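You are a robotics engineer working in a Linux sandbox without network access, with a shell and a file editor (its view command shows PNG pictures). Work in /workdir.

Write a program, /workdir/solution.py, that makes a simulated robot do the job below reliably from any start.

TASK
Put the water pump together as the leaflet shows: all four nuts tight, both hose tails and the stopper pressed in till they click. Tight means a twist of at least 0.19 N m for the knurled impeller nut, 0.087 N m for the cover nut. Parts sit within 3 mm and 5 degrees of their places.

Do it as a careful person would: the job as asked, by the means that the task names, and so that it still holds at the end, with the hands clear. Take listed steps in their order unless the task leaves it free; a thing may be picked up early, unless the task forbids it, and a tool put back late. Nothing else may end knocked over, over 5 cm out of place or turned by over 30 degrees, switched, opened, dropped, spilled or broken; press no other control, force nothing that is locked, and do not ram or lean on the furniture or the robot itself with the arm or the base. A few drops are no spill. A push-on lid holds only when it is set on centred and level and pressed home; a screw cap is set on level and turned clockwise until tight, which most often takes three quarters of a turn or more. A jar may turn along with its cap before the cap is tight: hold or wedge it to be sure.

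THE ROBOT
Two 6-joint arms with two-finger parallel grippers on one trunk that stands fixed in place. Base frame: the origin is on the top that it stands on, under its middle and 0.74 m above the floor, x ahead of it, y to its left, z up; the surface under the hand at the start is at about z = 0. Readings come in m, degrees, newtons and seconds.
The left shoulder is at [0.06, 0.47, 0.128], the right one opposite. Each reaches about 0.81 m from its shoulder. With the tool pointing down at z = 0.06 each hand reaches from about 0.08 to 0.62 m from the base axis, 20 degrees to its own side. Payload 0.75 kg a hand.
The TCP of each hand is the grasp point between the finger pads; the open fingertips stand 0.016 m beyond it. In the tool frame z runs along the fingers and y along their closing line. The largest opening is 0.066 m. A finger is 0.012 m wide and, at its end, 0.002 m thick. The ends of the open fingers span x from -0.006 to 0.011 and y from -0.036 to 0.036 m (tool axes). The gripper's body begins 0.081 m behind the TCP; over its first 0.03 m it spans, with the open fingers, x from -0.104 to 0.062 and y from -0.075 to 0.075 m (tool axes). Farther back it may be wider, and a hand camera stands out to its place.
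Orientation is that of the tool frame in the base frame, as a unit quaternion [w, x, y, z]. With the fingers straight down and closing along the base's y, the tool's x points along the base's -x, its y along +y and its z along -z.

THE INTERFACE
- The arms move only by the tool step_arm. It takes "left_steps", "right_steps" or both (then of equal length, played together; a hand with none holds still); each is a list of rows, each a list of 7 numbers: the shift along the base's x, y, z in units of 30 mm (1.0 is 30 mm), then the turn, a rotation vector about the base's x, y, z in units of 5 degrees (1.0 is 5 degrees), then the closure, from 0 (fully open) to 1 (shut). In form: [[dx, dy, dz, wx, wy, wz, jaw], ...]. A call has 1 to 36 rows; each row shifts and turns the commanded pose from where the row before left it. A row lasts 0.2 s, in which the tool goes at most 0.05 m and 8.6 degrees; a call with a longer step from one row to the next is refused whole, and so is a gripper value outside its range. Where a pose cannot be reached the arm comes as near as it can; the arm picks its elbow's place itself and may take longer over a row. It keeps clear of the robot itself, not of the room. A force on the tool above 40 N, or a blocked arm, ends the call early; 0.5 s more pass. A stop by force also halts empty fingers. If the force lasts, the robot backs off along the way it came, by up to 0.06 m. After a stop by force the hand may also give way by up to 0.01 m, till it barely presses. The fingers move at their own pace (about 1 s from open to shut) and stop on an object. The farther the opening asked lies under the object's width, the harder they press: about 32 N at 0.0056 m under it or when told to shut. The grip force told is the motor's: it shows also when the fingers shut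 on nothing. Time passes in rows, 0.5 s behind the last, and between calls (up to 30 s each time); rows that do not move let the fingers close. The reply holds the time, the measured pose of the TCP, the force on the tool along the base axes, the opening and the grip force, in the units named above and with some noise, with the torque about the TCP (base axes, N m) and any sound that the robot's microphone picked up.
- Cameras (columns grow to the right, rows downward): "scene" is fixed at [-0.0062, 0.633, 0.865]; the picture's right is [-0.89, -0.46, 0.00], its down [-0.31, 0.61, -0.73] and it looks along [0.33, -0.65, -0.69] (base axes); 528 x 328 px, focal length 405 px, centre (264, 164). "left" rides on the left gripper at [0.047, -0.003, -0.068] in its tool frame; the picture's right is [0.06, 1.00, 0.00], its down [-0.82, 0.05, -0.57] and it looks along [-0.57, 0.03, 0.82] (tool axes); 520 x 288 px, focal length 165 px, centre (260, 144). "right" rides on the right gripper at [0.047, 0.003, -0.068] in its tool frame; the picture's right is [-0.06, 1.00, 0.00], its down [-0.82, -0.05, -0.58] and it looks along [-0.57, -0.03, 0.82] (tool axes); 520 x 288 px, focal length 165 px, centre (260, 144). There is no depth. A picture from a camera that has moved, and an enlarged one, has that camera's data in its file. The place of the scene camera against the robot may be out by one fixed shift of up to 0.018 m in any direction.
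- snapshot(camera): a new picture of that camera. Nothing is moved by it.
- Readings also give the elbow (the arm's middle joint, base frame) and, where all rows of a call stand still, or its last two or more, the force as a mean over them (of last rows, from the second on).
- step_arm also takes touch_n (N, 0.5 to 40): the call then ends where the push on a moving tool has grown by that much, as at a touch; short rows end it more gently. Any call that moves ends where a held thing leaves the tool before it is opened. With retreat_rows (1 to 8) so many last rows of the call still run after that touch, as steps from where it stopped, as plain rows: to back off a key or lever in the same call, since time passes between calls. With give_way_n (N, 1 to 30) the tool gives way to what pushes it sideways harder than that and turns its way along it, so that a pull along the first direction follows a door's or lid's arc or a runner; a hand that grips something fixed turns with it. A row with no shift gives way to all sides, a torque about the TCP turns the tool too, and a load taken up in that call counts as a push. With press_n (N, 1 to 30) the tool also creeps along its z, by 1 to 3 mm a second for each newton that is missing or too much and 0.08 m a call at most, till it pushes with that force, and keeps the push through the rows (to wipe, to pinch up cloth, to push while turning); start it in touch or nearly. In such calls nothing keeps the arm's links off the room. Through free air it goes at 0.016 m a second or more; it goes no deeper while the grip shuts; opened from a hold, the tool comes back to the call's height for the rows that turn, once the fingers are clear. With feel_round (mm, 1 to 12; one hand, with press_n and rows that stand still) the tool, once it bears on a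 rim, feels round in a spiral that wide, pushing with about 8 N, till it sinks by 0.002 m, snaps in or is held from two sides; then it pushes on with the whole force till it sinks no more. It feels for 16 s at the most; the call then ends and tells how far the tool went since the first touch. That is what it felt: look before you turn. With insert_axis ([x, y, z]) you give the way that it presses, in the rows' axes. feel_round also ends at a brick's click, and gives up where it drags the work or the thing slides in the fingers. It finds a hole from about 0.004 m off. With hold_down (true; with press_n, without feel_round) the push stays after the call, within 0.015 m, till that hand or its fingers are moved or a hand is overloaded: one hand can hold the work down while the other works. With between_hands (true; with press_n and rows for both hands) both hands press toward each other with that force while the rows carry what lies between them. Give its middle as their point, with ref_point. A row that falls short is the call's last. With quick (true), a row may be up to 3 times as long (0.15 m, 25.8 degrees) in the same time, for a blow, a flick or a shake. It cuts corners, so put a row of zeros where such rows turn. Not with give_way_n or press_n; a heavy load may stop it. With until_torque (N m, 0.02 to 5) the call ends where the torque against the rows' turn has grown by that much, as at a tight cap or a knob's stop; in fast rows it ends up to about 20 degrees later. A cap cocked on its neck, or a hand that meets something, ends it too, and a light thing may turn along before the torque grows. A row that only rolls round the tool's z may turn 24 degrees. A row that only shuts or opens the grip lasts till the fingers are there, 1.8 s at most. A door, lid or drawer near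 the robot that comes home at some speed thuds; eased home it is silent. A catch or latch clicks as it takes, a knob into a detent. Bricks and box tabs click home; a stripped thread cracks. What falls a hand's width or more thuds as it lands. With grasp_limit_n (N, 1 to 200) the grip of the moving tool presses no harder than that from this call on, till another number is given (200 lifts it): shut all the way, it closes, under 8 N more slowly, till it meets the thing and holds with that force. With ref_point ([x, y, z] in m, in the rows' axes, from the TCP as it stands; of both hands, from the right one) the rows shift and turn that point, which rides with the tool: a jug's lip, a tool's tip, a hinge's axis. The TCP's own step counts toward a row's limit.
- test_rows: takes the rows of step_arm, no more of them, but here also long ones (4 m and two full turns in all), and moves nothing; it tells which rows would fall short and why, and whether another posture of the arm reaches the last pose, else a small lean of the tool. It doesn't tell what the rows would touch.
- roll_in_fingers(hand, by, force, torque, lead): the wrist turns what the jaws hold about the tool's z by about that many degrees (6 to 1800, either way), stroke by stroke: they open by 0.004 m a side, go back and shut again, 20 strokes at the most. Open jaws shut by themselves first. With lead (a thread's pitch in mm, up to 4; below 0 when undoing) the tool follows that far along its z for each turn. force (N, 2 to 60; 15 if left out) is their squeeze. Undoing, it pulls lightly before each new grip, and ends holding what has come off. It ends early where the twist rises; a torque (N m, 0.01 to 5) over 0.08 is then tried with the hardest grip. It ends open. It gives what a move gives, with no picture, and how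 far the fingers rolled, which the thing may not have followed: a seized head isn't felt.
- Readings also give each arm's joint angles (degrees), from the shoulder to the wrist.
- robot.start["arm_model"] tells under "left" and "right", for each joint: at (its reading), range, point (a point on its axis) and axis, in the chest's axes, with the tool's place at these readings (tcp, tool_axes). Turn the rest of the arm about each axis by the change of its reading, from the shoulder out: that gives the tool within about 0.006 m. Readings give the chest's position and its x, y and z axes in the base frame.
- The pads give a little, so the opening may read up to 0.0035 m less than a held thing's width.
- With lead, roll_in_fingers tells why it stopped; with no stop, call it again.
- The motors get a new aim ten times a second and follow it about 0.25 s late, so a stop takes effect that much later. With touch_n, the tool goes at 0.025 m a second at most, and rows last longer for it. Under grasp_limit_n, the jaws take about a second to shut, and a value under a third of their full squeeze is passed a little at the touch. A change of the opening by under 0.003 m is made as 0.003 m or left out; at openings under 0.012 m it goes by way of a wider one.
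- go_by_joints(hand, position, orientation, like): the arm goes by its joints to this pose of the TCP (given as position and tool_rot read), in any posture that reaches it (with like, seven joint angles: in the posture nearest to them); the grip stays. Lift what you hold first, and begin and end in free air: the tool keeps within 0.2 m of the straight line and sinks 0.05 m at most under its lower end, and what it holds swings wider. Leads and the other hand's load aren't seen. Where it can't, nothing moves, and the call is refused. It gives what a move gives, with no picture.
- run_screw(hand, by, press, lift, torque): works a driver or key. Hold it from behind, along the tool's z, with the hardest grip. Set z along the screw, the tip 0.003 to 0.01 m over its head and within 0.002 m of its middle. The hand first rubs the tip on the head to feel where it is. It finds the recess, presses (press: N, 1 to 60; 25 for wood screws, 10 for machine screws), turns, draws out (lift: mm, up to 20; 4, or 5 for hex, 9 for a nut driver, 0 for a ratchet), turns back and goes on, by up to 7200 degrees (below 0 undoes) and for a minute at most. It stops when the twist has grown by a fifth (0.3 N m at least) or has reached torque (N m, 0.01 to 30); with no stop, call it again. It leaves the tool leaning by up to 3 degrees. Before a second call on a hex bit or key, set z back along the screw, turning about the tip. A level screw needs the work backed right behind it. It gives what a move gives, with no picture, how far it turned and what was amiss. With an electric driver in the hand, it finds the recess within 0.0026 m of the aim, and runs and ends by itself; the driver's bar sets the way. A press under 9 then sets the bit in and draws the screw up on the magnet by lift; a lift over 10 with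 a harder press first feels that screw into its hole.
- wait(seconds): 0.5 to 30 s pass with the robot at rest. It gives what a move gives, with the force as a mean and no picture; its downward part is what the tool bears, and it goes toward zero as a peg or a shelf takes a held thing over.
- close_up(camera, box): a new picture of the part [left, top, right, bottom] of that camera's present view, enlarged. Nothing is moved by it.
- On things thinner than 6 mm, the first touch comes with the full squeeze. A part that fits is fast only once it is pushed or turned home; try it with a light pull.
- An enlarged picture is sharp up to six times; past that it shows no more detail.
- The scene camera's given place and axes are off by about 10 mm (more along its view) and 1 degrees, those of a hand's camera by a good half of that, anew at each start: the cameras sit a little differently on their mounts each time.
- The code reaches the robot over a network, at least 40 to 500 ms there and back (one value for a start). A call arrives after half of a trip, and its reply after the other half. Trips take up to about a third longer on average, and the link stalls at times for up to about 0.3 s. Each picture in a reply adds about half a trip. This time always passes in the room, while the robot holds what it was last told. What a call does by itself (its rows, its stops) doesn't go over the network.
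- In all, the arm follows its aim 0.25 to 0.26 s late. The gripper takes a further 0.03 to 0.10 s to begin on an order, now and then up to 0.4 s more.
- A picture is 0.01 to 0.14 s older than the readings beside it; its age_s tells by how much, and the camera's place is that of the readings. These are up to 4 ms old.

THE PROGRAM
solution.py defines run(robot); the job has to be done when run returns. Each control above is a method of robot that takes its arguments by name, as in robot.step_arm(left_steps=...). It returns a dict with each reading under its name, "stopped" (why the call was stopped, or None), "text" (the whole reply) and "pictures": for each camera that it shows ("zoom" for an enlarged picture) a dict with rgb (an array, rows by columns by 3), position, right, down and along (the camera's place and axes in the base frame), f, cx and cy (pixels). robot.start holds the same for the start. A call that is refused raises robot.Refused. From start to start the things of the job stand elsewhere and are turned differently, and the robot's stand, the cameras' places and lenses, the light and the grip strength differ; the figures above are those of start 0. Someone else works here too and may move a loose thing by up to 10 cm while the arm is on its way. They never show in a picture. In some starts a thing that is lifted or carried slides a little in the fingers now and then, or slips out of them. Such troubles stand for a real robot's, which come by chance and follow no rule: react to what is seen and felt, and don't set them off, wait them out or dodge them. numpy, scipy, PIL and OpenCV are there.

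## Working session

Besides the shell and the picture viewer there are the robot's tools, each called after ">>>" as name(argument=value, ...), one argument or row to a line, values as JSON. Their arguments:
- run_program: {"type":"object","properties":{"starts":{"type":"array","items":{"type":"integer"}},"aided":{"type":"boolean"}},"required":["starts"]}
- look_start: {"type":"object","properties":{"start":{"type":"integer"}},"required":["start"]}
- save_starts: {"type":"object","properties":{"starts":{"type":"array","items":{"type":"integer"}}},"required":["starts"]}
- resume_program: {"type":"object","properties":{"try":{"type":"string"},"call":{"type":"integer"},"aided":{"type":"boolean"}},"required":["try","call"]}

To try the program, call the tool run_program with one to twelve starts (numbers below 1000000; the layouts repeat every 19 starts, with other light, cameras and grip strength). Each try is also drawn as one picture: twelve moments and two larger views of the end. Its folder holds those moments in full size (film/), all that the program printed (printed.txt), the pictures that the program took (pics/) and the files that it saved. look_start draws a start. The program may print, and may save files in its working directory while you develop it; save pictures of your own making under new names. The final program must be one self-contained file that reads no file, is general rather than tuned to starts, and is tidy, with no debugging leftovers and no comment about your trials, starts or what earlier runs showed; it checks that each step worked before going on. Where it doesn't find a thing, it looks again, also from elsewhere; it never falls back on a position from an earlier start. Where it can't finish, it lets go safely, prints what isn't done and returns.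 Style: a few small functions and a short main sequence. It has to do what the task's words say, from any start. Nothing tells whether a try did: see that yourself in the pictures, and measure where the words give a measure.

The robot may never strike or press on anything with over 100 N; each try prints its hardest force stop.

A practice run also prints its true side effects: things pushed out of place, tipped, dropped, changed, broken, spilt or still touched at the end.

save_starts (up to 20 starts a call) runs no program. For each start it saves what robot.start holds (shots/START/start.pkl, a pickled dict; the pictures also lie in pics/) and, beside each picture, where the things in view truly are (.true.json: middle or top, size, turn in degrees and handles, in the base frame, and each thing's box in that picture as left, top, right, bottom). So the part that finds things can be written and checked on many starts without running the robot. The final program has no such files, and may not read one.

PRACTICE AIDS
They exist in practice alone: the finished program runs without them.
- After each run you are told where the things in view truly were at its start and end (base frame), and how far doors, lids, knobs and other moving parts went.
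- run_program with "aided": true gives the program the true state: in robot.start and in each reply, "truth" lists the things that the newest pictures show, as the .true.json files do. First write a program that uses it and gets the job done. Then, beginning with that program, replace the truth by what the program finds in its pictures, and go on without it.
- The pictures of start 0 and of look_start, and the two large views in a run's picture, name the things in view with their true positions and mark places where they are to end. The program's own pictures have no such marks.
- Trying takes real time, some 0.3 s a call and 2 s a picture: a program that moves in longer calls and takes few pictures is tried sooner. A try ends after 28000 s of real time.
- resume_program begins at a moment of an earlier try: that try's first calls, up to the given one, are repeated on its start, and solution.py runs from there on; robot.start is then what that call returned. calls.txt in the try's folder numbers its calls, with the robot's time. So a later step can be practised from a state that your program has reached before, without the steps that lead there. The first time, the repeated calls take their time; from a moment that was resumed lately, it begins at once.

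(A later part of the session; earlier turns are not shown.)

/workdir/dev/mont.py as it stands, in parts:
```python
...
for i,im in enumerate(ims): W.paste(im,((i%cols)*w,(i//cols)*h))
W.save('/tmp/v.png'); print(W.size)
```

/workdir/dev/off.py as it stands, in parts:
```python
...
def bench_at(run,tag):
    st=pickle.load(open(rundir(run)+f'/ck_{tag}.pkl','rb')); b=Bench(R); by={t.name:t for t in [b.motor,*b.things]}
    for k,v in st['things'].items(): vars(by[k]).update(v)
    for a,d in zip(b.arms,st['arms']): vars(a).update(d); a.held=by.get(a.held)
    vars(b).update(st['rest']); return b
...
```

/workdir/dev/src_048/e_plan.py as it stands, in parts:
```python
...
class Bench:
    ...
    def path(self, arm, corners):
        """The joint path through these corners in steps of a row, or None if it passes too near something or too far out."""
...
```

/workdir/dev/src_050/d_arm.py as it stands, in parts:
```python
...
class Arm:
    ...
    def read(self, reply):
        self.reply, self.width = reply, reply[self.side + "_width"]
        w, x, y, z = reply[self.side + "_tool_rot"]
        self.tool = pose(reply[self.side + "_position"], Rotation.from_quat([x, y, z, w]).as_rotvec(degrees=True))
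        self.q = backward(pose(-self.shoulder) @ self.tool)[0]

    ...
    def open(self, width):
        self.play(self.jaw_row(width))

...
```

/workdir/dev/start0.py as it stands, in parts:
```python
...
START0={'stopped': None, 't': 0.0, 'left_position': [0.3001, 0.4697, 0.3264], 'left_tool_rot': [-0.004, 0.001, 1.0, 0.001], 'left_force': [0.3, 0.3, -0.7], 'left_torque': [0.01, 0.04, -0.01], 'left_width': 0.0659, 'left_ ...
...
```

>>> run_program(
  starts=[200,201,202,203,204,205,206,207,208,209,210,211],
  aided=false,
)

```text
start 200: the program ran to its end; ended at 2802 s after 1108 calls; force stops 0; side effects: none; picture: runs/050_start200/film.png
truly, at the start (base frame, m): ceramic seal ring middle [0.308, -0.236, 0.016], turned 131.0 degrees; sprung shaft seal middle [0.48, 0.02, 0.019], turned 0.0 degrees; brass impeller middle [0.278, 0.268, 0.019], turned -14.0 degrees; pump gasket middle [0.4, 0.195, 0.026], turned -90.0 degrees; pump cover middle [0.362, -0.37, 0.046], turned -83.0 degrees; inlet strainer middle [0.29, 0.197, 0.028], turned 8.0 degrees; knurled impeller nut middle [0.241, 0.101, 0.018], turned -17.0 degrees; cover nut middle [0.334, 0.044, 0.017], turned -175.0 degrees; cover nut middle [0.185, -0.004, 0.005], turned -117.0 degrees; cover nut middle [0.216, -0.093, 0.017], turned -176.0 degrees; black hose tail middle [0.374, -0.226, 0.026], turned 158.0 degrees; orange hose tail middle [0.22, -0.284, 0.026], turned 139.0 degrees; priming stopper middle [0.276, -0.163, 0.019], turned -128.0 degrees; pump motor middle [0.33, -0.05, 0.098], turned -90.0 degrees; gasket rest middle [0.4, 0.195, 0.018], turned -90.0 degrees; pump work board middle [0.475, -0.05, 0.006], turned -90.0 degrees
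truly, at the end (base frame, m): ceramic seal ring middle [0.33, -0.049, 0.141], turned 11.0 degrees; sprung shaft seal middle [0.331, -0.049, 0.153], turned 4.0 degrees; brass impeller middle [0.33, -0.049, 0.166], turned 120.0 degrees; pump gasket middle [0.33, -0.049, 0.138], turned 151.0 degrees; pump cover middle [0.331, -0.048, 0.174], turned -90.0 degrees; inlet strainer middle [0.331, -0.031, 0.234], turned -84.0 degrees; knurled impeller nut middle [0.33, -0.049, 0.179], turned -65.0 degrees; cover nut middle [0.379, -0.049, 0.157], turned 20.0 degrees; cover nut middle [0.306, -0.092, 0.157], turned -92.0 degrees; cover nut middle [0.306, -0.007, 0.157], turned 142.0 degrees; black hose tail middle [0.331, -0.031, 0.217], turned -178.0 degrees; orange hose tail middle [0.331, -0.066, 0.217], turned -117.0 degrees; priming stopper middle [0.355, -0.048, 0.207], turned 180.0 degrees

start 201: the program ran to its end; ended at 3055 s after 1485 calls; force stops 1, the hardest at 40 N; side effects: none; picture: runs/050_start201/film.png
truly, at the start (base frame, m): ceramic seal ring middle [0.33, -0.135, 0.016], turned 39.0 degrees; sprung shaft seal middle [0.441, 0.254, 0.019], turned -77.0 degrees; brass impeller middle [0.14, 0.299, 0.016], turned -159.0 degrees; pump gasket middle [0.35, 0.245, 0.026], turned -90.0 degrees; pump cover middle [0.301, -0.307, 0.046], turned 0.0 degrees; inlet strainer middle [0.401, 0.114, 0.028], turned 7.0 degrees; knurled impeller nut middle [0.196, -0.146, 0.018], turned -10.0 degrees; cover nut middle [0.182, -0.093, 0.017], turned -175.0 degrees; cover nut middle [0.138, -0.23, 0.005], turned 141.0 degrees; black hose tail middle [0.214, -0.295, 0.026], turned 1.0 degrees; orange hose tail middle [0.243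, -0.19, 0.026], turned 36.0 degrees; priming stopper middle [0.303, -0.212, 0.019], turned 136.0 degrees; pump motor middle [0.28, 0.0, 0.098], turned -90.0 degrees; nut driver middle [0.45, -0.2, 0.027], turned -90.0 degrees; gasket rest middle [0.35, 0.245, 0.018], turned -90.0 degrees; pump work board middle [0.425, 0.0, 0.006], turned -90.0 degrees
truly, at the end (base frame, m): sprung shaft seal middle [0.28, 0.0, 0.153], turned 164.0 degrees; pump gasket middle [0.28, 0.001, 0.138], turned 151.0 degrees; pump cover middle [0.28, 0.001, 0.174], turned -90.0 degrees; inlet strainer middle [0.28, 0.019, 0.234], turned 38.0 degrees; cover nut middle [0.256, -0.042, 0.157], turned -168.0 degrees; cover nut middle [0.256, 0.042, 0.157], turned -133.0 degrees; cover nut middle [0.329, 0.0, 0.157], turned 47.0 degrees; black hose tail middle [0.28, 0.019, 0.217], turned -178.0 degrees; orange hose tail middle [0.28, -0.016, 0.217], turned -102.0 degrees; priming stopper middle [0.304, 0.001, 0.207], turned -61.0 degrees; gasket rest middle [0.35, 0.245, 0.018], turned -90.0 degrees

start 202: the program ran to its end; ended at 2624 s after 1149 calls; force stops 1, the hardest at 44 N; side effects: none; picture: runs/050_start202/film.png
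truly, at the start (base frame, m): sprung shaft seal middle [0.173, -0.102, 0.019], turned 162.0 degrees; brass impeller middle [0.141, 0.199, 0.016], turned 115.0 degrees; pump gasket middle [0.35, 0.195, 0.026], turned -90.0 degrees; pump cover middle [0.328, -0.318, 0.046], turned -95.0 degrees; inlet strainer middle [0.252, 0.15, 0.028], turned -150.0 degrees; knurled impeller nut middle [0.28, 0.312, 0.012], turned 173.0 degrees; cover nut middle [0.196, -0.299, 0.017], turned -175.0 degrees; cover nut middle [0.314, -0.413, 0.005], turned -150.0 degrees; black hose tail middle [0.119, -0.008, 0.014], turned -166.0 degrees; orange hose tail middle [0.13, -0.318, 0.015], turned -127.0 degrees; priming stopper middle [0.363, -0.207, 0.019], turned 169.0 degrees; pump motor middle [0.28, -0.05, 0.098], turned -90.0 degrees; gasket rest middle [0.35, 0.195, 0.018], turned -90.0 degrees; pump work board middle [0.425, -0.05, 0.006], turned -90.0 degrees; nut driver middle [0.45, -0.25, 0.027], turned -90.0 degrees; pump leaflet middle [0.594, 0.08, 0.145], turned -90.0 degrees
truly, at the end (base frame, m): sprung shaft seal middle [0.281, -0.049, 0.153], turned -173.0 degrees; brass impeller middle [0.28, -0.049, 0.166], turned -125.0 degrees; pump gasket middle [0.279, -0.05, 0.138], turned 151.0 degrees; pump cover middle [0.28, -0.049, 0.174], turned -90.0 degrees; inlet strainer middle [0.28, -0.031, 0.234], turned -75.0 degrees; knurled impeller nut middle [0.28, -0.05, 0.179], turned -5.0 degrees; cover nut middle [0.256, -0.007, 0.157], turned 153.0 degrees; black hose tail middle [0.28, -0.031, 0.217], turned -69.0 degrees; orange hose tail middle [0.281, -0.066, 0.217], turned -15.0 degrees; priming stopper middle [0.304, -0.049, 0.207], turned 129.0 degrees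; nut driver middle [0.45, -0.25, 0.027], turned -90.0 degrees; gasket rest middle [0.35, 0.195, 0.018], turned -89.0 degrees

start 203: the program ran to its end; ended at 2461 s after 1056 calls; force stops 0; side effects: none; picture: runs/050_start203/film.png
truly, at the start (base frame, m): ceramic seal ring middle [0.217, -0.14, 0.016], turned -29.0 degrees; sprung shaft seal middle [0.39, 0.174, 0.019], turned -117.0 degrees; brass impeller middle [0.165, 0.32, 0.019], turned -18.0 degrees; pump gasket middle [0.35, 0.295, 0.026], turned -90.0 degrees; pump cover middle [0.35, -0.205, 0.046], turned -90.0 degrees; inlet strainer middle [0.137, 0.199, 0.016], turned -129.0 degrees; knurled impeller nut middle [0.44, 0.114, 0.018], turned 158.0 degrees; cover nut middle [0.165, -0.009, 0.017], turned -177.0 degrees; cover nut middle [0.407, 0.029, 0.017], turned -176.0 degrees; cover nut middle [0.296, -0.109, 0.017], turned -177.0 degrees; black hose tail middle [0.383, -0.055, 0.026], turned -69.0 degrees; orange hose tail middle [0.159, -0.274, 0.026], turned 49.0 degrees; priming stopper middle [0.156, -0.218, 0.019], turned 61.0 degrees; pump motor middle [0.28, 0.05, 0.098], turned -90.0 degrees; nut driver middle [0.45, -0.15, 0.027], turned -90.0 degrees; gasket rest middle [0.35, 0.295, 0.018], turned -90.0 degrees
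truly, at the end (base frame, m): ceramic seal ring middle [0.281, 0.049, 0.141], turned -124.0 degrees; sprung shaft seal middle [0.281, 0.049, 0.153], turned -29.0 degrees; brass impeller middle [0.28, 0.049, 0.166], turned 91.0 degrees; pump gasket middle [0.28, 0.048, 0.138], turned -90.0 degrees; pump cover middle [0.28, 0.049, 0.174], turned -90.0 degrees; inlet strainer middle [0.281, 0.066, 0.234], turned -8.0 degrees; knurled impeller nut middle [0.281, 0.049, 0.179], turned -107.0 degrees; cover nut middle [0.33, 0.049, 0.157], turned -82.0 degrees; cover nut middle [0.256, 0.007, 0.157], turned -177.0 degrees; cover nut middle [0.256, 0.091, 0.157], turned 151.0 degrees; black hose tail middle [0.28, 0.066, 0.217], turned -136.0 degrees; orange hose tail middle [0.28, 0.031, 0.217], turned -85.0 degrees; priming stopper middle [0.304, 0.049, 0.207], turned -75.0 degrees; gasket rest middle [0.35, 0.295, 0.018], turned -90.0 degrees

start 204: the program ran to its end; ended at 3132 s after 1330 calls; force stops 0; side effects: none; picture: runs/050_start204/film.png
truly, at the start (base frame, m): ceramic seal ring middle [0.266, 0.172, 0.016], turned -84.0 degrees; sprung shaft seal middle [0.329, 0.19, 0.019], turned 179.0 degrees; brass impeller middle [0.14, 0.34, 0.016], turned 164.0 degrees; pump gasket middle [0.35, 0.295, 0.026], turned -90.0 degrees; pump cover middle [0.346, -0.222, 0.046], turned 19.0 degrees; inlet strainer middle [0.212, 0.347, 0.028], turned 36.0 degrees; knurled impeller nut middle [0.223, -0.121, 0.018], turned 97.0 degrees; cover nut middle [0.169, -0.131, 0.017], turned -176.0 degrees; cover nut middle [0.432, 0.036, 0.017], turned -176.0 degrees; cover nut middle [0.18, 0.125, 0.017], turned -175.0 degrees; black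 hose tail middle [0.403, 0.17, 0.026], turned -17.0 degrees; orange hose tail middle [0.435, 0.083, 0.026], turned -29.0 degrees; priming stopper middle [0.352, -0.123, 0.019], turned 134.0 degrees; pump motor middle [0.28, 0.05, 0.098], turned -90.0 degrees; gasket rest middle [0.35, 0.295, 0.018], turned -90.0 degrees; pump leaflet middle [0.594, 0.18, 0.145], turned -90.0 degrees
truly, at the end (base frame, m): ceramic seal ring middle [0.281, 0.049, 0.141], turned -36.0 degrees; sprung shaft seal middle [0.281, 0.049, 0.153], turned -75.0 degrees; brass impeller middle [0.281, 0.049, 0.166], turned -104.0 degrees; pump gasket middle [0.28, 0.05, 0.138], turned 151.0 degrees; pump cover middle [0.281, 0.049, 0.174], turned -90.0 degrees; inlet strainer middle [0.282, 0.067, 0.234], turned 145.0 degrees; knurled impeller nut middle [0.281, 0.049, 0.179], turned 162.0 degrees; cover nut middle [0.256, 0.092, 0.157], turned 120.0 degrees; cover nut middle [0.33, 0.049, 0.157], turned 13.0 degrees; black hose tail middle [0.281, 0.067, 0.217], turned 122.0 degrees; orange hose tail middle [0.281, 0.032, 0.217], turned -147.0 degrees; priming stopper middle [0.305, 0.049, 0.207], turned -136.0 degrees; gasket rest middle [0.35, 0.295, 0.018], turned -90.0 degrees

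start 205: the program ran to its end; ended at 3360 s after 1479 calls; force stops 0; side effects: none; picture: runs/050_start205/film.png
truly, at the start (base frame, m): ceramic seal ring middle [0.38, 0.055, 0.016], turned -166.0 degrees; sprung shaft seal middle [0.214, 0.29, 0.019], turned -88.0 degrees; brass impeller middle [0.234, 0.221, 0.019], turned -34.0 degrees; pump gasket middle [0.4, 0.195, 0.026], turned -90.0 degrees; pump cover middle [0.302, -0.336, 0.046], turned -112.0 degrees; inlet strainer middle [0.217, -0.12, 0.028], turned -15.0 degrees; knurled impeller nut middle [0.468, 0.074, 0.018], turned 55.0 degrees; cover nut middle [0.454, -0.149, 0.017], turned -176.0 degrees; black hose tail middle [0.182, -0.174, 0.015], turned 129.0 degrees; orange hose tail middle [0.466, -0.049, 0.026], turned -174.0 degrees; priming stopper middle [0.435, -0.39, 0.019], turned -119.0 degrees; pump motor middle [0.33, -0.05, 0.098], turned -90.0 degrees; nut driver middle [0.5, -0.25, 0.027], turned -90.0 degrees; pump work board middle [0.475, -0.05, 0.006], turned -90.0 degrees; gasket rest middle [0.4, 0.195, 0.018], turned -90.0 degrees
truly, at the end (base frame, m): ceramic seal ring middle [0.33, -0.05, 0.141], turned -121.0 degrees; brass impeller middle [0.331, -0.049, 0.166], turned -131.0 degrees; pump gasket middle [0.33, -0.049, 0.138], turned -90.0 degrees; pump cover middle [0.33, -0.048, 0.174], turned -90.0 degrees; inlet strainer middle [0.33, -0.031, 0.234], turned 66.0 degrees; knurled impeller nut middle [0.33, -0.049, 0.179], turned 85.0 degrees; black hose tail middle [0.331, -0.031, 0.217], turned 157.0 degrees; orange hose tail middle [0.33, -0.066, 0.217], turned -49.0 degrees; priming stopper middle [0.355, -0.048, 0.207],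 turned -179.0 degrees

start 206: the program ran to its end; ended at 2671 s after 1217 calls; force stops 0; side effects: none; picture: runs/050_start206/film.png
truly, at the start (base frame, m): ceramic seal ring middle [0.476, 0.221, 0.016], turned 48.0 degrees; sprung shaft seal middle [0.208, -0.013, 0.019], turned -90.0 degrees; brass impeller middle [0.263, 0.405, 0.017], turned 26.0 degrees; pump gasket middle [0.4, 0.295, 0.026], turned -90.0 degrees; pump cover middle [0.189, -0.25, 0.045], turned -3.0 degrees; inlet strainer middle [0.332, 0.432, 0.012], turned -174.0 degrees; knurled impeller nut middle [0.47, 0.067, 0.018], turned 40.0 degrees; cover nut middle [0.237, 0.187, 0.017], turned -177.0 degrees; cover nut middle [0.465, -0.005, 0.017], turned -176.0 degrees; cover nut middle [0.318, -0.236, 0.017], turned -176.0 degrees; black hose tail middle [0.431, 0.148, 0.026], turned -102.0 degrees; orange hose tail middle [0.453, -0.117, 0.026], turned -107.0 degrees; priming stopper middle [0.442, -0.071, 0.019], turned 60.0 degrees; pump motor middle [0.33, 0.05, 0.098], turned -90.0 degrees; gasket rest middle [0.4, 0.295, 0.018], turned -90.0 degrees; pump work board middle [0.475, 0.05, 0.006], turned -90.0 degrees
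truly, at the end (base frame, m): ceramic seal ring middle [0.331, 0.049, 0.141], turned 124.0 degrees; sprung shaft seal middle [0.331, 0.049, 0.153], turned -128.0 degrees; brass impeller middle [0.331, 0.05, 0.166], turned 106.0 degrees; pump gasket middle [0.331, 0.051, 0.138], turned 150.0 degrees; pump cover middle [0.33, 0.05, 0.174], turned -90.0 degrees; inlet strainer middle [0.33, 0.068, 0.234], turned 145.0 degrees; knurled impeller nut middle [0.33, 0.05, 0.179], turned 55.0 degrees; cover nut middle [0.306, 0.007, 0.157], turned 128.0 degrees; cover nut middle [0.379, 0.05, 0.157], turned -53.0 degrees; cover nut middle [0.306, 0.092, 0.157], turned 131.0 degrees; black hose tail middle [0.33, 0.067, 0.217], turned 91.0 degrees; orange hose tail middle [0.33, 0.032, 0.217], turned -56.0 degrees; priming stopper middle [0.354, 0.05, 0.207], turned -93.0 degrees; gasket rest middle [0.4, 0.295, 0.018], turned -90.0 degrees

start 207: the program ran to its end; ended at 2769 s after 1268 calls; force stops 0; side effects: none; picture: runs/050_start207/film.png
truly, at the start (base frame, m): ceramic seal ring middle [0.318, -0.148, 0.016], turned 128.0 degrees; sprung shaft seal middle [0.138, 0.084, 0.012], turned -70.0 degrees; brass impeller middle [0.431, 0.128, 0.019], turned 172.0 degrees; pump gasket middle [0.35, 0.245, 0.026], turned -90.0 degrees; pump cover middle [0.212, -0.33, 0.046], turned 68.0 degrees; inlet strainer middle [0.166, -0.069, 0.028], turned -11.0 degrees; knurled impeller nut middle [0.16, 0.214, 0.018], turned -68.0 degrees; cover nut middle [0.236, 0.159, 0.017], turned -174.0 degrees; cover nut middle [0.268, 0.12, 0.017], turned -174.0 degrees; cover nut middle [0.437, -0.028, 0.017], turned -175.0 degrees; black hose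 tail middle [0.334, -0.218, 0.026], turned 140.0 degrees; orange hose tail middle [0.392, 0.007, 0.026], turned 158.0 degrees; priming stopper middle [0.394, -0.123, 0.019], turned 178.0 degrees; pump motor middle [0.28, 0.0, 0.098], turned -90.0 degrees; gasket rest middle [0.35, 0.245, 0.018], turned -90.0 degrees; pump work board middle [0.425, 0.0, 0.006], turned -90.0 degrees
truly, at the end (base frame, m): ceramic seal ring middle [0.281, 0.0, 0.141], turned 38.0 degrees; brass impeller middle [0.28, 0.0, 0.166], turned -177.0 degrees; pump gasket middle [0.279, 0.001, 0.138], turned -89.0 degrees; pump cover middle [0.28, 0.002, 0.174], turned -89.0 degrees; inlet strainer middle [0.28, 0.019, 0.234], turned 35.0 degrees; knurled impeller nut middle [0.28, 0.001, 0.179], turned 161.0 degrees; cover nut middle [0.256, -0.042, 0.157], turned 131.0 degrees; cover nut middle [0.329, 0.001, 0.157], turned -13.0 degrees; black hose tail middle [0.28, 0.019, 0.217], turned -163.0 degrees; orange hose tail middle [0.281, -0.016, 0.217], turned -58.0 degrees; priming stopper middle [0.304, 0.002, 0.207], turned -150.0 degrees; gasket rest middle [0.35, 0.245, 0.018], turned -90.0 degrees

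start 208: the program ran to its end; ended at 3093 s after 1226 calls; force stops 0; side effects: none; picture: runs/050_start208/film.png
truly, at the start (base frame, m): ceramic seal ring middle [0.435, 0.074, 0.016], turned 15.0 degrees; sprung shaft seal middle [0.325, 0.132, 0.019], turned 107.0 degrees; brass impeller middle [0.238, 0.321, 0.019], turned 43.0 degrees; pump gasket middle [0.35, 0.245, 0.026], turned -90.0 degrees; pump cover middle [0.35, -0.255, 0.046], turned -90.0 degrees; inlet strainer middle [0.164, -0.11, 0.028], turned -5.0 degrees; knurled impeller nut middle [0.142, -0.021, 0.012], turned -94.0 degrees; cover nut middle [0.416, -0.133, 0.017], turned -177.0 degrees; cover nut middle [0.229, -0.251, 0.017], turned -176.0 degrees; cover nut middle [0.45, -0.036, 0.017], turned -176.0 degrees; black hose tail middle [0.153, -0.23, 0.026], turned 151.0 degrees; orange hose tail middle [0.37, 0.106, 0.026], turned 6.0 degrees; priming stopper middle [0.265, -0.254, 0.019], turned -165.0 degrees; pump motor middle [0.28, 0.0, 0.098], turned -90.0 degrees; gasket rest middle [0.35, 0.245, 0.018], turned -90.0 degrees; pump work board middle [0.425, 0.0, 0.006], turned -90.0 degrees
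truly, at the end (base frame, m): ceramic seal ring middle [0.28, 0.001, 0.141], turned 5.0 degrees; sprung shaft seal middle [0.28, 0.0, 0.153], turned 134.0 degrees; brass impeller middle [0.28, 0.0, 0.166], turned -163.0 degrees; pump gasket middle [0.28, 0.001, 0.138], turned -89.0 degrees; pump cover middle [0.281, 0.001, 0.174], turned -89.0 degrees; inlet strainer middle [0.28, 0.018, 0.234], turned 50.0 degrees; cover nut middle [0.329, 0.0, 0.157], turned -110.0 degrees; cover nut middle [0.256, 0.043, 0.157], turned 162.0 degrees; cover nut middle [0.256, -0.042, 0.157], turned 168.0 degrees; black hose tail middle [0.281, 0.018, 0.217], turned -164.0 degrees; orange hose tail middle [0.281, -0.017, 0.217], turned 162.0 degrees; priming stopper middle [0.305, 0.001, 0.207], turned -54.0 degrees; gasket rest middle [0.35, 0.245, 0.018], turned -90.0 degrees

start 209: the program ran to its end; ended at 2926 s after 1245 calls; force stops 0; side effects: none; picture: runs/050_start209/film.png
truly, at the start (base frame, m): ceramic seal ring middle [0.312, 0.094, 0.016], turned -84.0 degrees; sprung shaft seal middle [0.438, 0.002, 0.019], turned -85.0 degrees; brass impeller middle [0.202, 0.141, 0.019], turned 12.0 degrees; pump gasket middle [0.4, 0.095, 0.026], turned -90.0 degrees; pump cover middle [0.364, -0.424, 0.046], turned -46.0 degrees; inlet strainer middle [0.369, -0.277, 0.028], turned 25.0 degrees; knurled impeller nut middle [0.48, -0.179, 0.018], turned 180.0 degrees; cover nut middle [0.282, 0.016, 0.017], turned -177.0 degrees; cover nut middle [0.422, -0.238, 0.017], turned -177.0 degrees; black hose tail middle [0.17, -0.347, 0.014], turned 62.0 degrees; orange hose tail middle [0.491, -0.069, 0.026], turned 33.0 degrees; priming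 stopper middle [0.203, -0.145, 0.019], turned 133.0 degrees; pump motor middle [0.33, -0.15, 0.098], turned -90.0 degrees; pump work board middle [0.475, -0.15, 0.006], turned -90.0 degrees; nut driver middle [0.5, -0.35, 0.027], turned -90.0 degrees; gasket rest middle [0.4, 0.095, 0.018], turned -90.0 degrees
truly, at the end (base frame, m): ceramic seal ring middle [0.331, -0.148, 0.141], turned -114.0 degrees; sprung shaft seal middle [0.331, -0.148, 0.153], turned -117.0 degrees; pump gasket middle [0.33, -0.148, 0.138], turned -90.0 degrees; pump cover middle [0.331, -0.148, 0.174], turned -90.0 degrees; inlet strainer middle [0.331, -0.13, 0.234], turned -4.0 degrees; cover nut middle [0.306, -0.191, 0.157], turned 16.0 degrees; black hose tail middle [0.331, -0.13, 0.217], turned -129.0 degrees; orange hose tail middle [0.331, -0.165, 0.217], turned -103.0 degrees; priming stopper middle [0.355, -0.148, 0.207], turned -164.0 degrees; nut driver middle [0.5, -0.35, 0.027], turned -90.0 degrees; pump motor middle [0.331, -0.149, 0.098], turned -90.0 degrees

start 210: the program ran to its end; ended at 2865 s after 1242 calls; force stops 0; side effects: none; picture: runs/050_start210/film.png
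truly, at the start (base frame, m): ceramic seal ring middle [0.205, 0.304, 0.016], turned 176.0 degrees; sprung shaft seal middle [0.224, 0.128, 0.019], turned 120.0 degrees; brass impeller middle [0.251, 0.384, 0.019], turned -95.0 degrees; pump gasket middle [0.4, 0.295, 0.026], turned -90.0 degrees; pump cover middle [0.316, -0.238, 0.046], turned 69.0 degrees; inlet strainer middle [0.341, 0.15, 0.028], turned 99.0 degrees; knurled impeller nut middle [0.493, 0.328, 0.018], turned 173.0 degrees; cover nut middle [0.273, -0.046, 0.017], turned -177.0 degrees; cover nut middle [0.202, -0.131, 0.017], turned 65.0 degrees; cover nut middle [0.212, -0.267, 0.017], turned -177.0 degrees; black hose tail middle [0.182, 0.072, 0.013], turned 170.0 degrees; orange hose tail middle [0.429, -0.25, 0.026], turned -68.0 degrees; priming stopper middle [0.211, -0.313, 0.007], turned -107.0 degrees; pump motor middle [0.33, 0.05, 0.098], turned -90.0 degrees; gasket rest middle [0.4, 0.295, 0.018], turned -90.0 degrees; pump work board middle [0.475, 0.05, 0.006], turned -90.0 degrees
truly, at the end (base frame, m): sprung shaft seal middle [0.331, 0.05, 0.153], turned 5.0 degrees; brass impeller middle [0.33, 0.051, 0.166], turned 6.0 degrees; pump gasket middle [0.329, 0.051, 0.138], turned 149.0 degrees; pump cover middle [0.33, 0.05, 0.174], turned -90.0 degrees; inlet strainer middle [0.33, 0.067, 0.234], turned -172.0 degrees; knurled impeller nut middle [0.33, 0.051, 0.179], turned -70.0 degrees; cover nut middle [0.306, 0.008, 0.157], turned -174.0 degrees; black hose tail middle [0.33, 0.067, 0.217], turned 90.0 degrees; orange hose tail middle [0.33, 0.032, 0.217], turned -90.0 degrees; gasket rest middle [0.4, 0.295, 0.018], turned -90.0 degrees

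start 211: the program ran to its end; ended at 4711 s after 1796 calls; force stops 1, the hardest at 44 N; side effects: none; picture: runs/050_start211/film.png
truly, at the start (base frame, m): ceramic seal ring middle [0.449, -0.165, 0.016], turned -137.0 degrees; sprung shaft seal middle [0.257, -0.262, 0.019], turned 166.0 degrees; brass impeller middle [0.281, 0.151, 0.019], turned -9.0 degrees; pump gasket middle [0.4, 0.095, 0.026], turned -90.0 degrees; pump cover middle [0.347, -0.517, 0.044], turned 116.0 degrees; inlet strainer middle [0.176, 0.0, 0.012], turned -90.0 degrees; knurled impeller nut middle [0.31, -0.323, 0.018], turned 33.0 degrees; cover nut middle [0.188, -0.384, 0.005], turned -84.0 degrees; cover nut middle [0.32, -0.272, 0.017], turned -175.0 degrees; cover nut middle [0.214, -0.076, 0.017], turned -176.0 degrees; black hose tail middle [0.189, -0.343, 0.017], turned -150.0 degrees; orange hose tail middle [0.36, -0.314, 0.026], turned -94.0 degrees; priming stopper middle [0.185, -0.132, 0.007], turned -155.0 degrees; pump motor middle [0.33, -0.15, 0.098], turned -90.0 degrees; nut driver middle [0.5, -0.35, 0.027], turned -90.0 degrees; pump work board middle [0.475, -0.15, 0.006], turned -90.0 degrees
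truly, at the end (base frame, m): brass impeller middle [0.331, -0.149, 0.166], turned 6.0 degrees; pump gasket middle [0.33, -0.15, 0.138], turned -90.0 degrees; pump cover middle [0.329, -0.149, 0.174], turned -90.0 degrees; inlet strainer middle [0.138, 0.006, 0.012], turned 77.0 degrees; cover nut middle [0.188, -0.384, 0.005], turned -84.0 degrees; cover nut middle [0.306, -0.107, 0.157], turned 167.0 degrees; black hose tail middle [0.189, -0.343, 0.016], turned -146.0 degrees; orange hose tail middle [0.36, -0.314, 0.026], turned -94.0 degrees; priming stopper middle [0.185, -0.132, 0.007], turned -155.0 degrees; nut driver middle [0.5, -0.35, 0.027], turned -90.0 degrees; pump motor middle [0.33, -0.149, 0.098], turned -90.0 degrees
Stopped, as no hand can take the cover nut 3. Not done: cover nut 3, stopper, black hose tail, orange hose tail, strainer.
```

View /workdir/runs/050_start211/film.png

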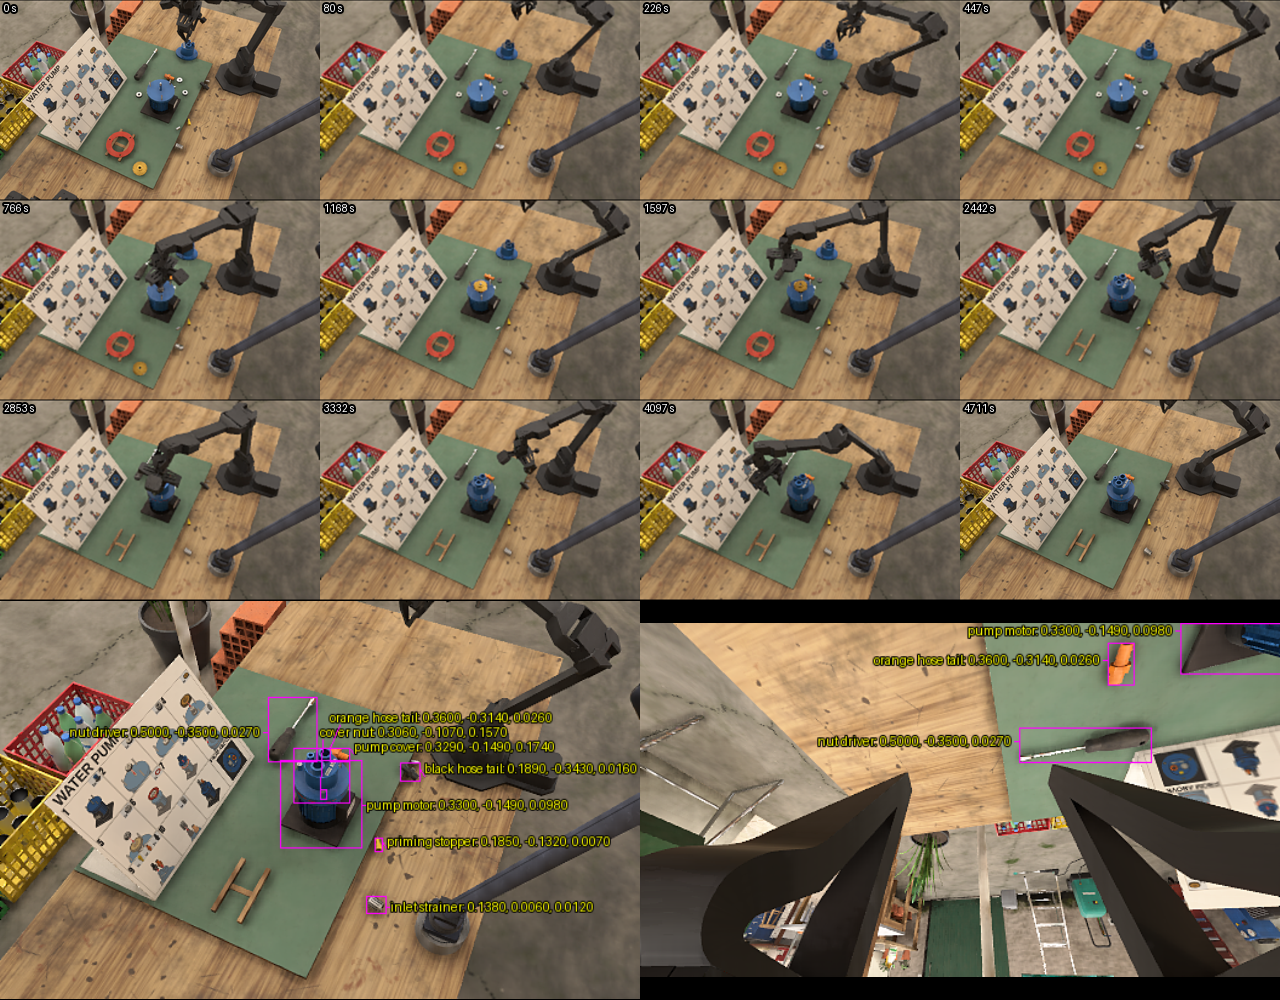

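View /workdir/runs/050_start205/film.png

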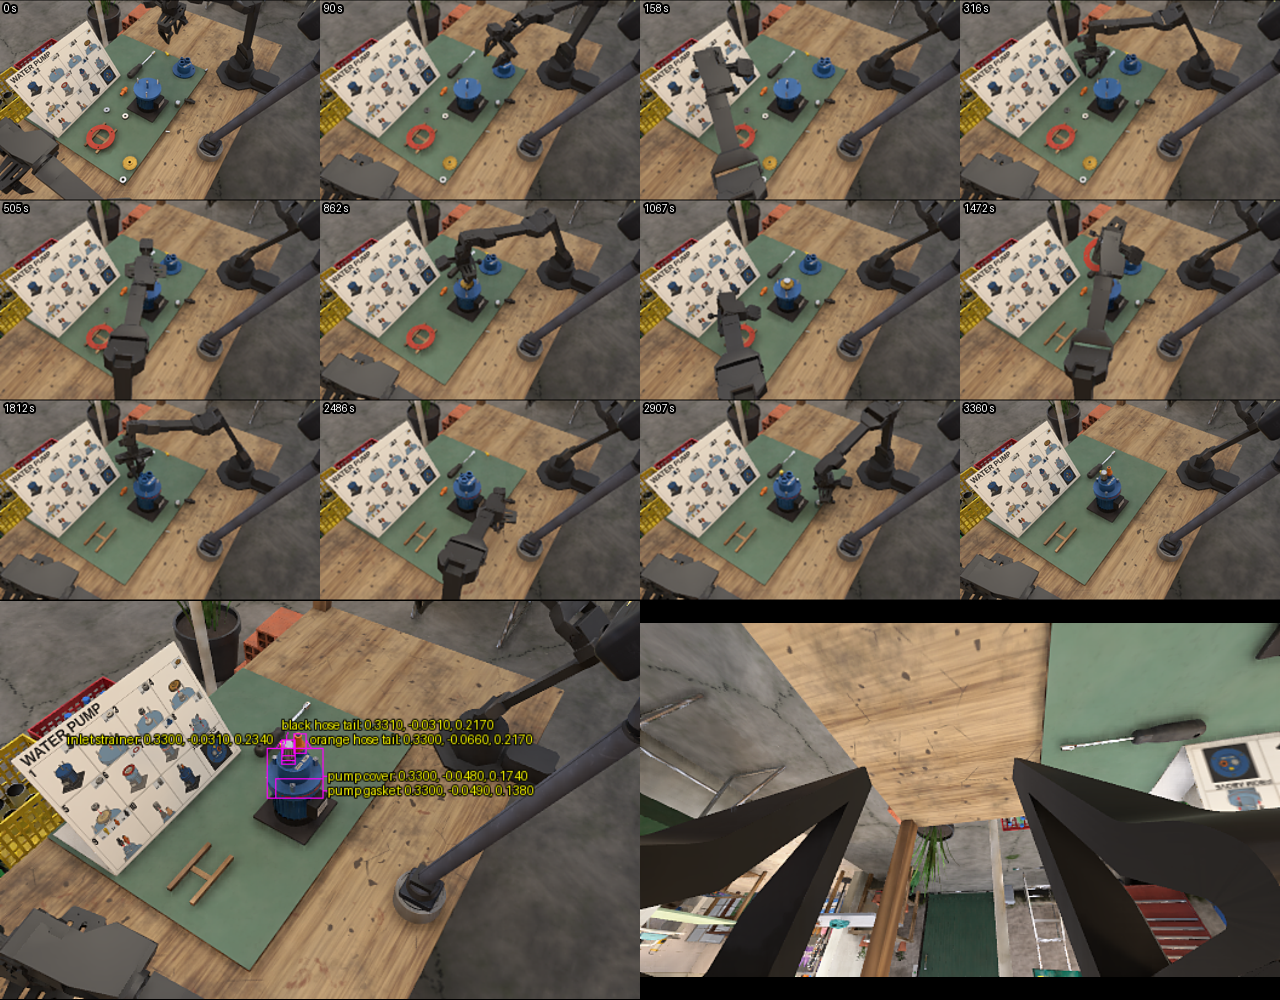

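```bash
cd /workdir; ls runs/050_start211 | head; ls runs/050_start211/pics | wc -l; ls runs/050_start211/pics | tail -5; tail -3 runs/050_start211/calls.txt | cut -c1-400; ls -d runs/*_start{2,21,40,59,97} 2>/dev/null; cat dev/taketest.py; cat dev/lg.py
```

```text
calls.txt
film
film.png
pics
printed.txt
solution.py
1170
979_zoom.png
992_zoom.json
992_zoom.png
999_zoom.json
999_zoom.png
1794 4702.3 s step_arm
1795 4703.4 s step_arm
1796 4710.4 s step_arm
runs/012_start2
runs/042_start21
runs/044_start40
runs/045_start59
runs/046_start59
runs/048_start97
src=open('/workdir/dev/plantest.py').read().split('def job')[0]; exec(src)
def cases(k):
    rng=np.random.default_rng(k); b=setup(k)
    small=[t for t in b.things if t.shape.radius<.03 and t.shape is not IMPELLER]
    spots=[t.middle for t in small if t.T is not None]
    for t in small: t.T=None
    for p in spots*3:
        th=small[rng.integers(len(small))]; i=b.things.index(th)
        for t in b.things: t.T=t.place if b.things.index(t)<i else None
        c=p+np.r_[rng.normal(size=2)*.012,0]; rel=c-b.motor.T[:3,3]
        if np.abs(rel[:2]).max()<.07+th.shape.radius+.008: continue
        tilt=90 if th.tilts[0]==90 or (i in(3,12) and rng.random()<.2) else 0
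        T=spin(rng.uniform(0,360))@pose(turn=[0,tilt,0])@pose(-th.shape.middle); P=carry(T,th.shape.fixed[0])
        if rel[0]>-.13 and abs(rel[1])<.35: c[2]=BOARD_TOP-P[:,2].min()
        elif abs(rel[1])<.33: c[2]=-P[:,2].min(); c[0]=min(c[0],b.motor.T[0,3]-.1305-P[:,0].max())
        else: continue
        th.T=pose(c)@T
        if b.clearance(carry(th.T,th.shape.fixed[0]),[th]).min()<.008: continue
        yield b,th
def job(k):
    n=0
    for b,th in cases(k):
        n+=1; T=th.T; res=''
        for d in(0,2,4,7):
            b.daring=d*MM; m=ways_to_take(b,th)[0].max()
            if m>-np.inf: break
        else: d=99
        b.daring=0
        if d: print(k,th.name,'daring',d,'at',(th.middle*1e3).round(),'rel',((th.middle-b.motor.T[:3,3])[:2]*1e3).round(),'axis',T[:3,2].round(1),flush=True)
    return n
if __name__=='__main__':
    cv2.setNumThreads(1)
    from multiprocessing import Pool
    print(sum(Pool(2).map(job,range(19),1)))
exec(open('/workdir/dev/off.py').read())
def log(r):
    L=pickle.load(open(rundir(r)+'/log.pkl','rb')); b=Bench(R); out={}
    for c in L:
        a=b.arms[c[2]=='right']; a.read({a.side+'_position':c[3],a.side+'_tool_rot':c[4],a.side+'_width':c[7],a.side+'_torque':c[6],a.side+'_force':c[5]})
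        out[c[0]]=dict(n=c[0],t=c[1],side=c[2],q=a.q,tool=a.tool,F=a.force,tw=a.twist,w=c[7]*1e3,M=np.array(c[6]))
    return out
```

```bash
cd /workdir && cat dev/off.py; cat dev/plantest.py; grep -c . runs/050_start211/calls.txt; ls runs/050_start211/pics | grep png | sort -n | tail -30 | tr '\n' ' '; cat runs/050_start211/pics/$(ls runs/050_start211/pics | grep json | sort -n | tail -1)
```

```text
import glob
for f in sorted(glob.glob('/workdir/src/*.py')): exec(open(f).read())
exec(open('/workdir/dev/tools.py').read())
def rundir(run): return sorted(glob.glob(f'/workdir/runs/{run}') or glob.glob(f'/workdir/runs/*_start{run}'))[-1]
class shots(dict):
    def __init__(self,run):
        for f in sorted(glob.glob(rundir(run)+'/shots?.pkl')): self.update({s['n']:s for s in pickle.load(open(f,'rb'))})
    def __getitem__(self,n):
        s=dict(self.get(n)); s['rgb']=cv2.imdecode(s['jpg'],1)[...,::-1].copy(); v=View(s,s['T'],s['fingers']); v.rec=s; v.screens=[(globals()[k],T) for k,T in s.get('screens',[])]; return v
exec(open('/workdir/dev/start0.py').read()); np.set_printoptions(precision=2,suppress=True,linewidth=170)
class R: start=START0
def bench_at(run,tag):
    st=pickle.load(open(rundir(run)+f'/ck_{tag}.pkl','rb')); b=Bench(R); by={t.name:t for t in [b.motor,*b.things]}
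    for k,v in st['things'].items(): vars(by[k]).update(v)
    for a,d in zip(b.arms,st['arms']): vars(a).update(d); a.held=by.get(a.held)
    vars(b).update(st['rest']); return b
def ck(run,tag): return pickle.load(open(f'/workdir/runs/{run}/ck_{tag}.pkl','rb'))
def survey_data(run):
    d=pickle.load(open(f'/workdir/runs/{run}/survey.pkl','rb')); V=[]
    for o in d['views']:
        o['rgb']=cv2.imdecode(o['jpg'],1); v=View(o,o['T'],o['fingers']); v.kind=o['kind']; v.truth=o.get('truth'); v.of=o.get('of'); v.side=o['side']; v.run=run; V.append(v)
    return d,V
RUNS=[f'042_start{i}' for i in range(20,32) if i!=27]
exec(open('dev/off.py').read())
exec(open('dev/dbg.py').read().split('class Counted')[0])
class R: start=START0
TN={'ceramic ring':'ceramic seal ring','shaft seal':'sprung shaft seal','impeller':'brass impeller','impeller nut':'knurled impeller nut','gasket':'pump gasket','cover':'pump cover','cover nut':'cover nut','black hose tail':'black hose tail','orange hose tail':'orange hose tail','stopper':'priming stopper','strainer':'inlet strainer'}
TR=pickle.load(open('dev/truths.pkl','rb'))
def setup(k):
    b=Bench(R); truth=list(TR[k]); m=[t for t in truth if t['name']=='pump motor'][0]['centre']
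    b.motor.T=pose([m[0],m[1],FLANGE_TOP]); b.site=pose([m[0],m[1],0]); b.board=(b.site,(0.145,0,0),(0.275,0.35,BOARD_TOP)); b.leaflet=(b.site@pose([.218,.13,BOARD_TOP],[0,24,0]),(0.1,0,0.15),(0.1,0.22,0.16))
    g=np.array(list(product(np.arange(-.128,.2,.004),np.arange(-.348,.35,.004),[1.]))); w=np.array(list(product(np.arange(.07-m[0],-.130,.004),np.arange(-.348,.35,.004),[-1.]))); b.ground=np.r_[g,w]
    B=[(0.07+x,0.245+y,0.018,0.006) for x in(-.03,.03) for y in np.arange(-.06,.061,.006)]+[(0.17,y,0.027,0.016) for y in np.arange(-.175,-.09,.01)]+[(0.17,y,0.02,0.008) for y in np.arange(-.31,-.18,.008)]
    b.balls=np.array(B)+[m[0],m[1],0,0]
    for th in b.things:
        c=[t for t in truth if t['name']==TN[th.name.rstrip('123 ')]]
        if not c: continue
        t=c[0]; truth.remove(t)
        Rr=spin(t['yaw']+90)@pose(turn=[0,t['tilt'],0]); th.T=pose(t['centre'])@Rr@pose(-th.shape.middle)
        if 5<t['tilt']<80:
            c=np.array(t['centre'])-[m[0],m[1],0]; out=np.array([-1,0,0.]) if abs(c[0]+.13)<abs(abs(c[1])-.35) else np.array([0,np.sign(c[1]),0.])
            if t['tilt']<60: th.T=pose(t['centre'])@pose(turn=np.cross(UP,out)*t['tilt'])@spin(t['yaw']+90)@pose(-th.shape.middle)
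    return b
def job(k):
    b=setup(k); s='%2d '%k
    for th in b.things:
        t0=time.time()
        if th.T is not None:
          try:
            for leg in range(4):
                a,ap,g,op,spot=plan(b,th,0); s+=f"{'E'*int(abs(g[2,1])>.7)}{'n'*int(op-th.span(g)<.01)}{'s'*int(not np.allclose(ap,g))}{a.side[0]}{angle((th.T@g)[:3,2],-UP):.0f}/{angle(((th.place if spot is None else spot)@g)[:3,2],-UP):.0f}"
                if th.shape is COVER: s+='[%.3f %.3f]'%(lever(a.joints(th.T@g))[0],lever(a.joints((th.place if spot is None else spot)@g))[0])
                if spot is None: break
                th.T=spot; s+='>' if th.shape is not COVER else '>%d,%d>'%tuple(spot[:2,3]*100)
          except Failed as e: s+='FAIL'
        if time.time()-t0>8: s+=f'({time.time()-t0:.0f}s)'
        s+=' | '; th.T=th.place; th.mounted=True
    print(s,flush=True)
if __name__=='__main__':
    cv2.setNumThreads(1)
    from multiprocessing import Pool
    Pool(2).map(job,[int(a) for a in sys.argv[1:]] or range(19),1)
1796
1794_zoom.png 1796_zoom.png 1798_zoom.png 1800_zoom.png 1802_zoom.png 1804_zoom.png 1806_zoom.png 1808_zoom.png 1810_zoom.png 1812_zoom.png 1814_zoom.png 1816_zoom.png 1818_zoom.png 1820_zoom.png 1823_zoom.png 1825_zoom.png 1827_zoom.png 1829_zoom.png 1832_zoom.png 1837_zoom.png 1840_zoom.png 1842_zoom.png 1845_zoom.png 1847_zoom.png 1849_zoom.png 1852_zoom.png 1859_zoom.png 1861_zoom.png 1867_zoom.png 1869_zoom.png {"position": [0.2677, -0.375, 0.1571], "right": [-0.764, -0.4465, 0.4657], "down": [-0.1815, 0.8414, 0.509], "along": [-0.6191, 0.3044, -0.7239], "f": 667.5, "cx": 235.7, "cy": 369.1, "age_s": 0.109}
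```

```bash
cd /workdir && cat > dev/fp.py <<'E'
# fp.py run cols scale n n n-m ...  : montage of a final run's own pictures
import sys,glob,cv2,numpy as np,os
d=sorted(glob.glob(f'/workdir/runs/*_start{sys.argv[1]}'))[-1]; cols,scale=int(sys.argv[2]),float(sys.argv[3])
have={int(os.path.basename(f).split('_')[0]):f for f in glob.glob(d+'/pics/*_zoom.png')}; ims=[]
for a in sys.argv[4:]:
    lo,hi,*st=(list(map(int,a.split('-')))*2)[:3 if a.count('-')==2 else 2]
    for n in [n for n in sorted(have) if lo<=n<=hi][::(st or [1])[0]]:
        im=cv2.resize(cv2.imread(have[n]),(int(520*scale),int(288*scale)),interpolation=cv2.INTER_AREA); cv2.putText(im,str(n),(2,12),0,.45,(0,255,255),1); ims.append(im)
ims+=[ims[0]*0]*(-len(ims)%cols)
cv2.imwrite('/tmp/v.png',np.vstack([np.hstack(ims[i:i+cols]) for i in range(0,len(ims),cols)])); print(len(ims))
E
python3 dev/fp.py 211 3 0.8 1847-1869
```

```text
9
```

View /tmp/v.png

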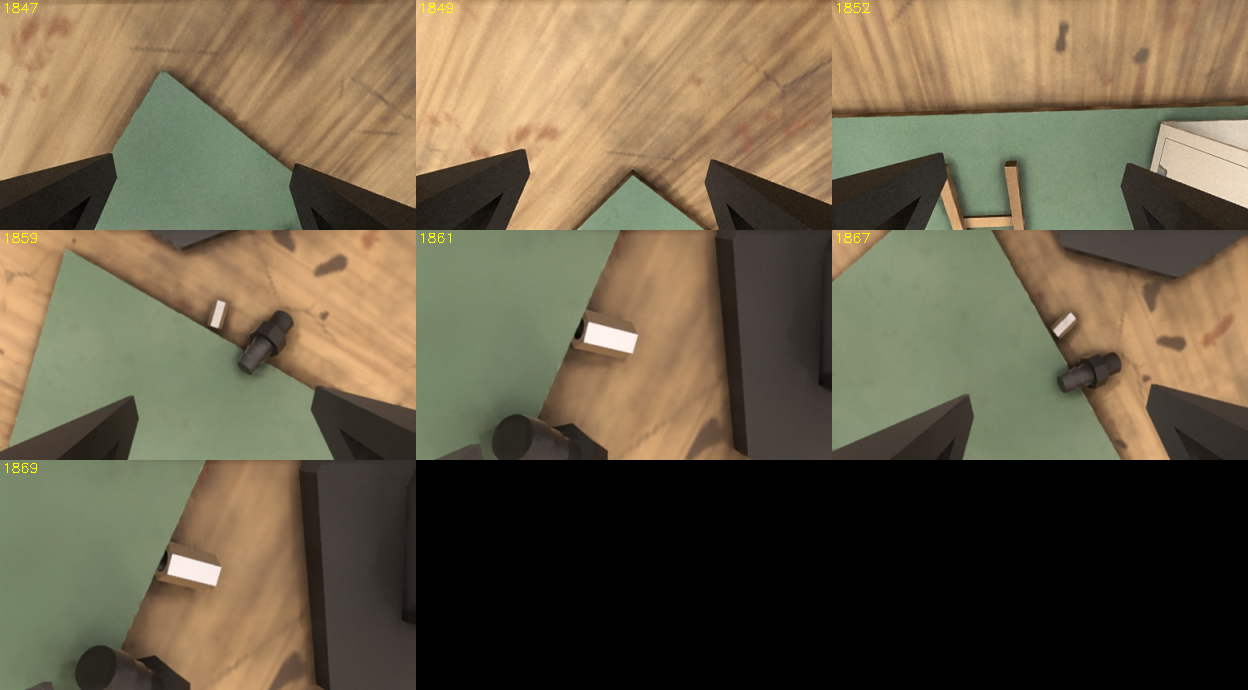

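```bash
cd /workdir && for r in 044_start40 046_start59 048_start97; do grep -h "plan cover nut\|recognise cover nut" runs/$r/trace.txt | grep -v stroke | cut -c1-170; echo; done; cat > /tmp/c1.py <<'E'
exec(open('/workdir/dev/off.py').read())
b=bench_at('048_start97','8'); th=b.things[8]
print([ (t.name,(t.middle*1e3).round()) for t in b.things[6:] if t.T is not None]); print(b.arms[1].shoulder,b.arms[1].trim, b.board[1:],b.site[:3,3])
print(START0['arm_model']['right']['range'],START0['arm_model']['right']['at'])
E
OMP_NUM_THREADS=1 python3 /tmp/c1.py
```

```text
 113   recognise cover nut 3 [210.8 -76.9] 127 2 0.67 [211.  -76.5  15.4] true[3 1 2] tilt 90/93
 125   recognise cover nut 3 [ 315.8 -274.9] 182 2 0.62 [ 315.7 -273.    14.7] true[4 1 2] tilt 90/90
 794 plan cover nut 1 0 left lean 41/45 tip [ 0.  0. 11.] open 24 RELAY [486.9 -90.   12. ]
 815 plan cover nut 1 0 right lean 15/15 tip [1.  0.  7.1] open 24
1058 plan cover nut 2 0 right lean 30/60 tip [ 0.  0. 11.] open 24

  71   recognise cover nut 3 [ 181.4 -385.1] 109 2 0.75 [ 181.8 -384.6    3.4] true[6 1 2] tilt 90/91
  91   recognise cover nut 3 [ 314.7 -272.9] 130 2 0.68 [ 313.9 -273.    14.5] true[6 1 2] tilt 90/84
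 121   recognise cover nut 3 [210.1 -76.5] 131 2 0.75 [210.2 -76.4  16. ] true[4 0 1] tilt 90/90
 134   recognise cover nut 3 [173.4  -0.3] 547 2 0.44 [180.9  -3.    7.4] true[ 33 -73  10] tilt 90/83

  69   recognise cover nut 3 [ 184.  -386.7] 115 2 0.58 [ 181.3 -385.     3.4] true[7 1 2] tilt 90/95
 103   recognise cover nut 3 [ 315.  -273.1] 137 2 0.59 [ 314.4 -273.1   19.9] true[ 6  1 -3] tilt 90/81
 129   recognise cover nut 3 [209.7 -76.4] 136 2 0.72 [209.8 -76.4  16.3] true[4 0 1] tilt 90/89
 156   recognise cover nut 3 [174.1  -1.9] 520 2 0.43 [179.3   3.2   4.8] true[ 35 -79  12] tilt 90/87
 431   recognise cover nut 3 [ 455.6 -377. ] 278 2 0.43 [ 452.8 -376.3   21. ] true[-136  118   -4] tilt 90/1
 771 plan cover nut 1 0 right lean 21/15 tip [ 0.  0. 11.] open 24 slew RELAY [225.4  20.9  17.1]
 800   recognise cover nut 3 [ 311.6 -259.7] 131 2 0.55 [ 313.1 -259.    15.4] true[4 1 2] tilt 90/89
 800 plan cover nut 1 0.333 right lean 30/0 tip [ 0.  -1.5  9.2] open 30 RELAY [244.4  14.3  17.1]
 823 plan cover nut 1 0.333 right lean 44/45 tip [-1.4  0.   9.6] open 24
 943 plan cover nut 2 0 right lean 23/15 tip [ 0.  0. 11.] open 24 RELAY [301.5  -4.9  17.1]
 984   recognise cover nut 3 [482.3 -22. ] 195 2 0.60 [484.4 -21.9  15.6] true[4 1 1] tilt 90/91
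 984 plan cover nut 2 0.333 right lean 17/15 tip [ 1.9  0.  11.5] open 24 RELAY [215.8  -0.4  17.1]
1007 plan cover nut 2 0.333 left lean 46/45 tip [ 0.  0. 11.] open 24
1122 plan cover nut 3 0 left lean 45/45 tip [ 0.  0. 11.] open 24 RELAY [247.8  -5.   12. ]
1146 plan cover nut 3 0 right lean 15/15 tip [1.  0.  7.1] open 24

[('cover nut 1', array([ 377., -149.,  157.])), ('cover nut 2', array([ 303., -107.,  157.])), ('cover nut 3', array([210., -76.,  16.])), ('stopper', array([ 181., -132.,    8.])), ('black hose tail', array([ 184., -343.,   16.])), ('orange hose tail', array([ 355., -316.,   26.])), ('strainer', array([172.,   0.,  15.]))]
[ 0.06 -0.47  0.13] [ 0.48  0.44 -0.14 -1.87  1.65  0.77  0.26  0.35 -0.12  0.03  0.16 -0.02 -0.09  1.49] ((np.float64(0.08178259997955298), np.float64(5.9332966861419534e-05), 0), (np.float64(0.21271432414410782), np.float64(0.35073957624599716), 0.012)) [ 0.33 -0.15  0.  ]
[[-175.0, 175.0], [-104.0, 70.0], [0.0, 0.0], [2.0, 178.0], [-175.0, 175.0], [-105.0, 126.0], [-175.0, 175.0]] [49.67, 8.38, 0.0, 59.62, -0.05, 112.82, 49.59]
```

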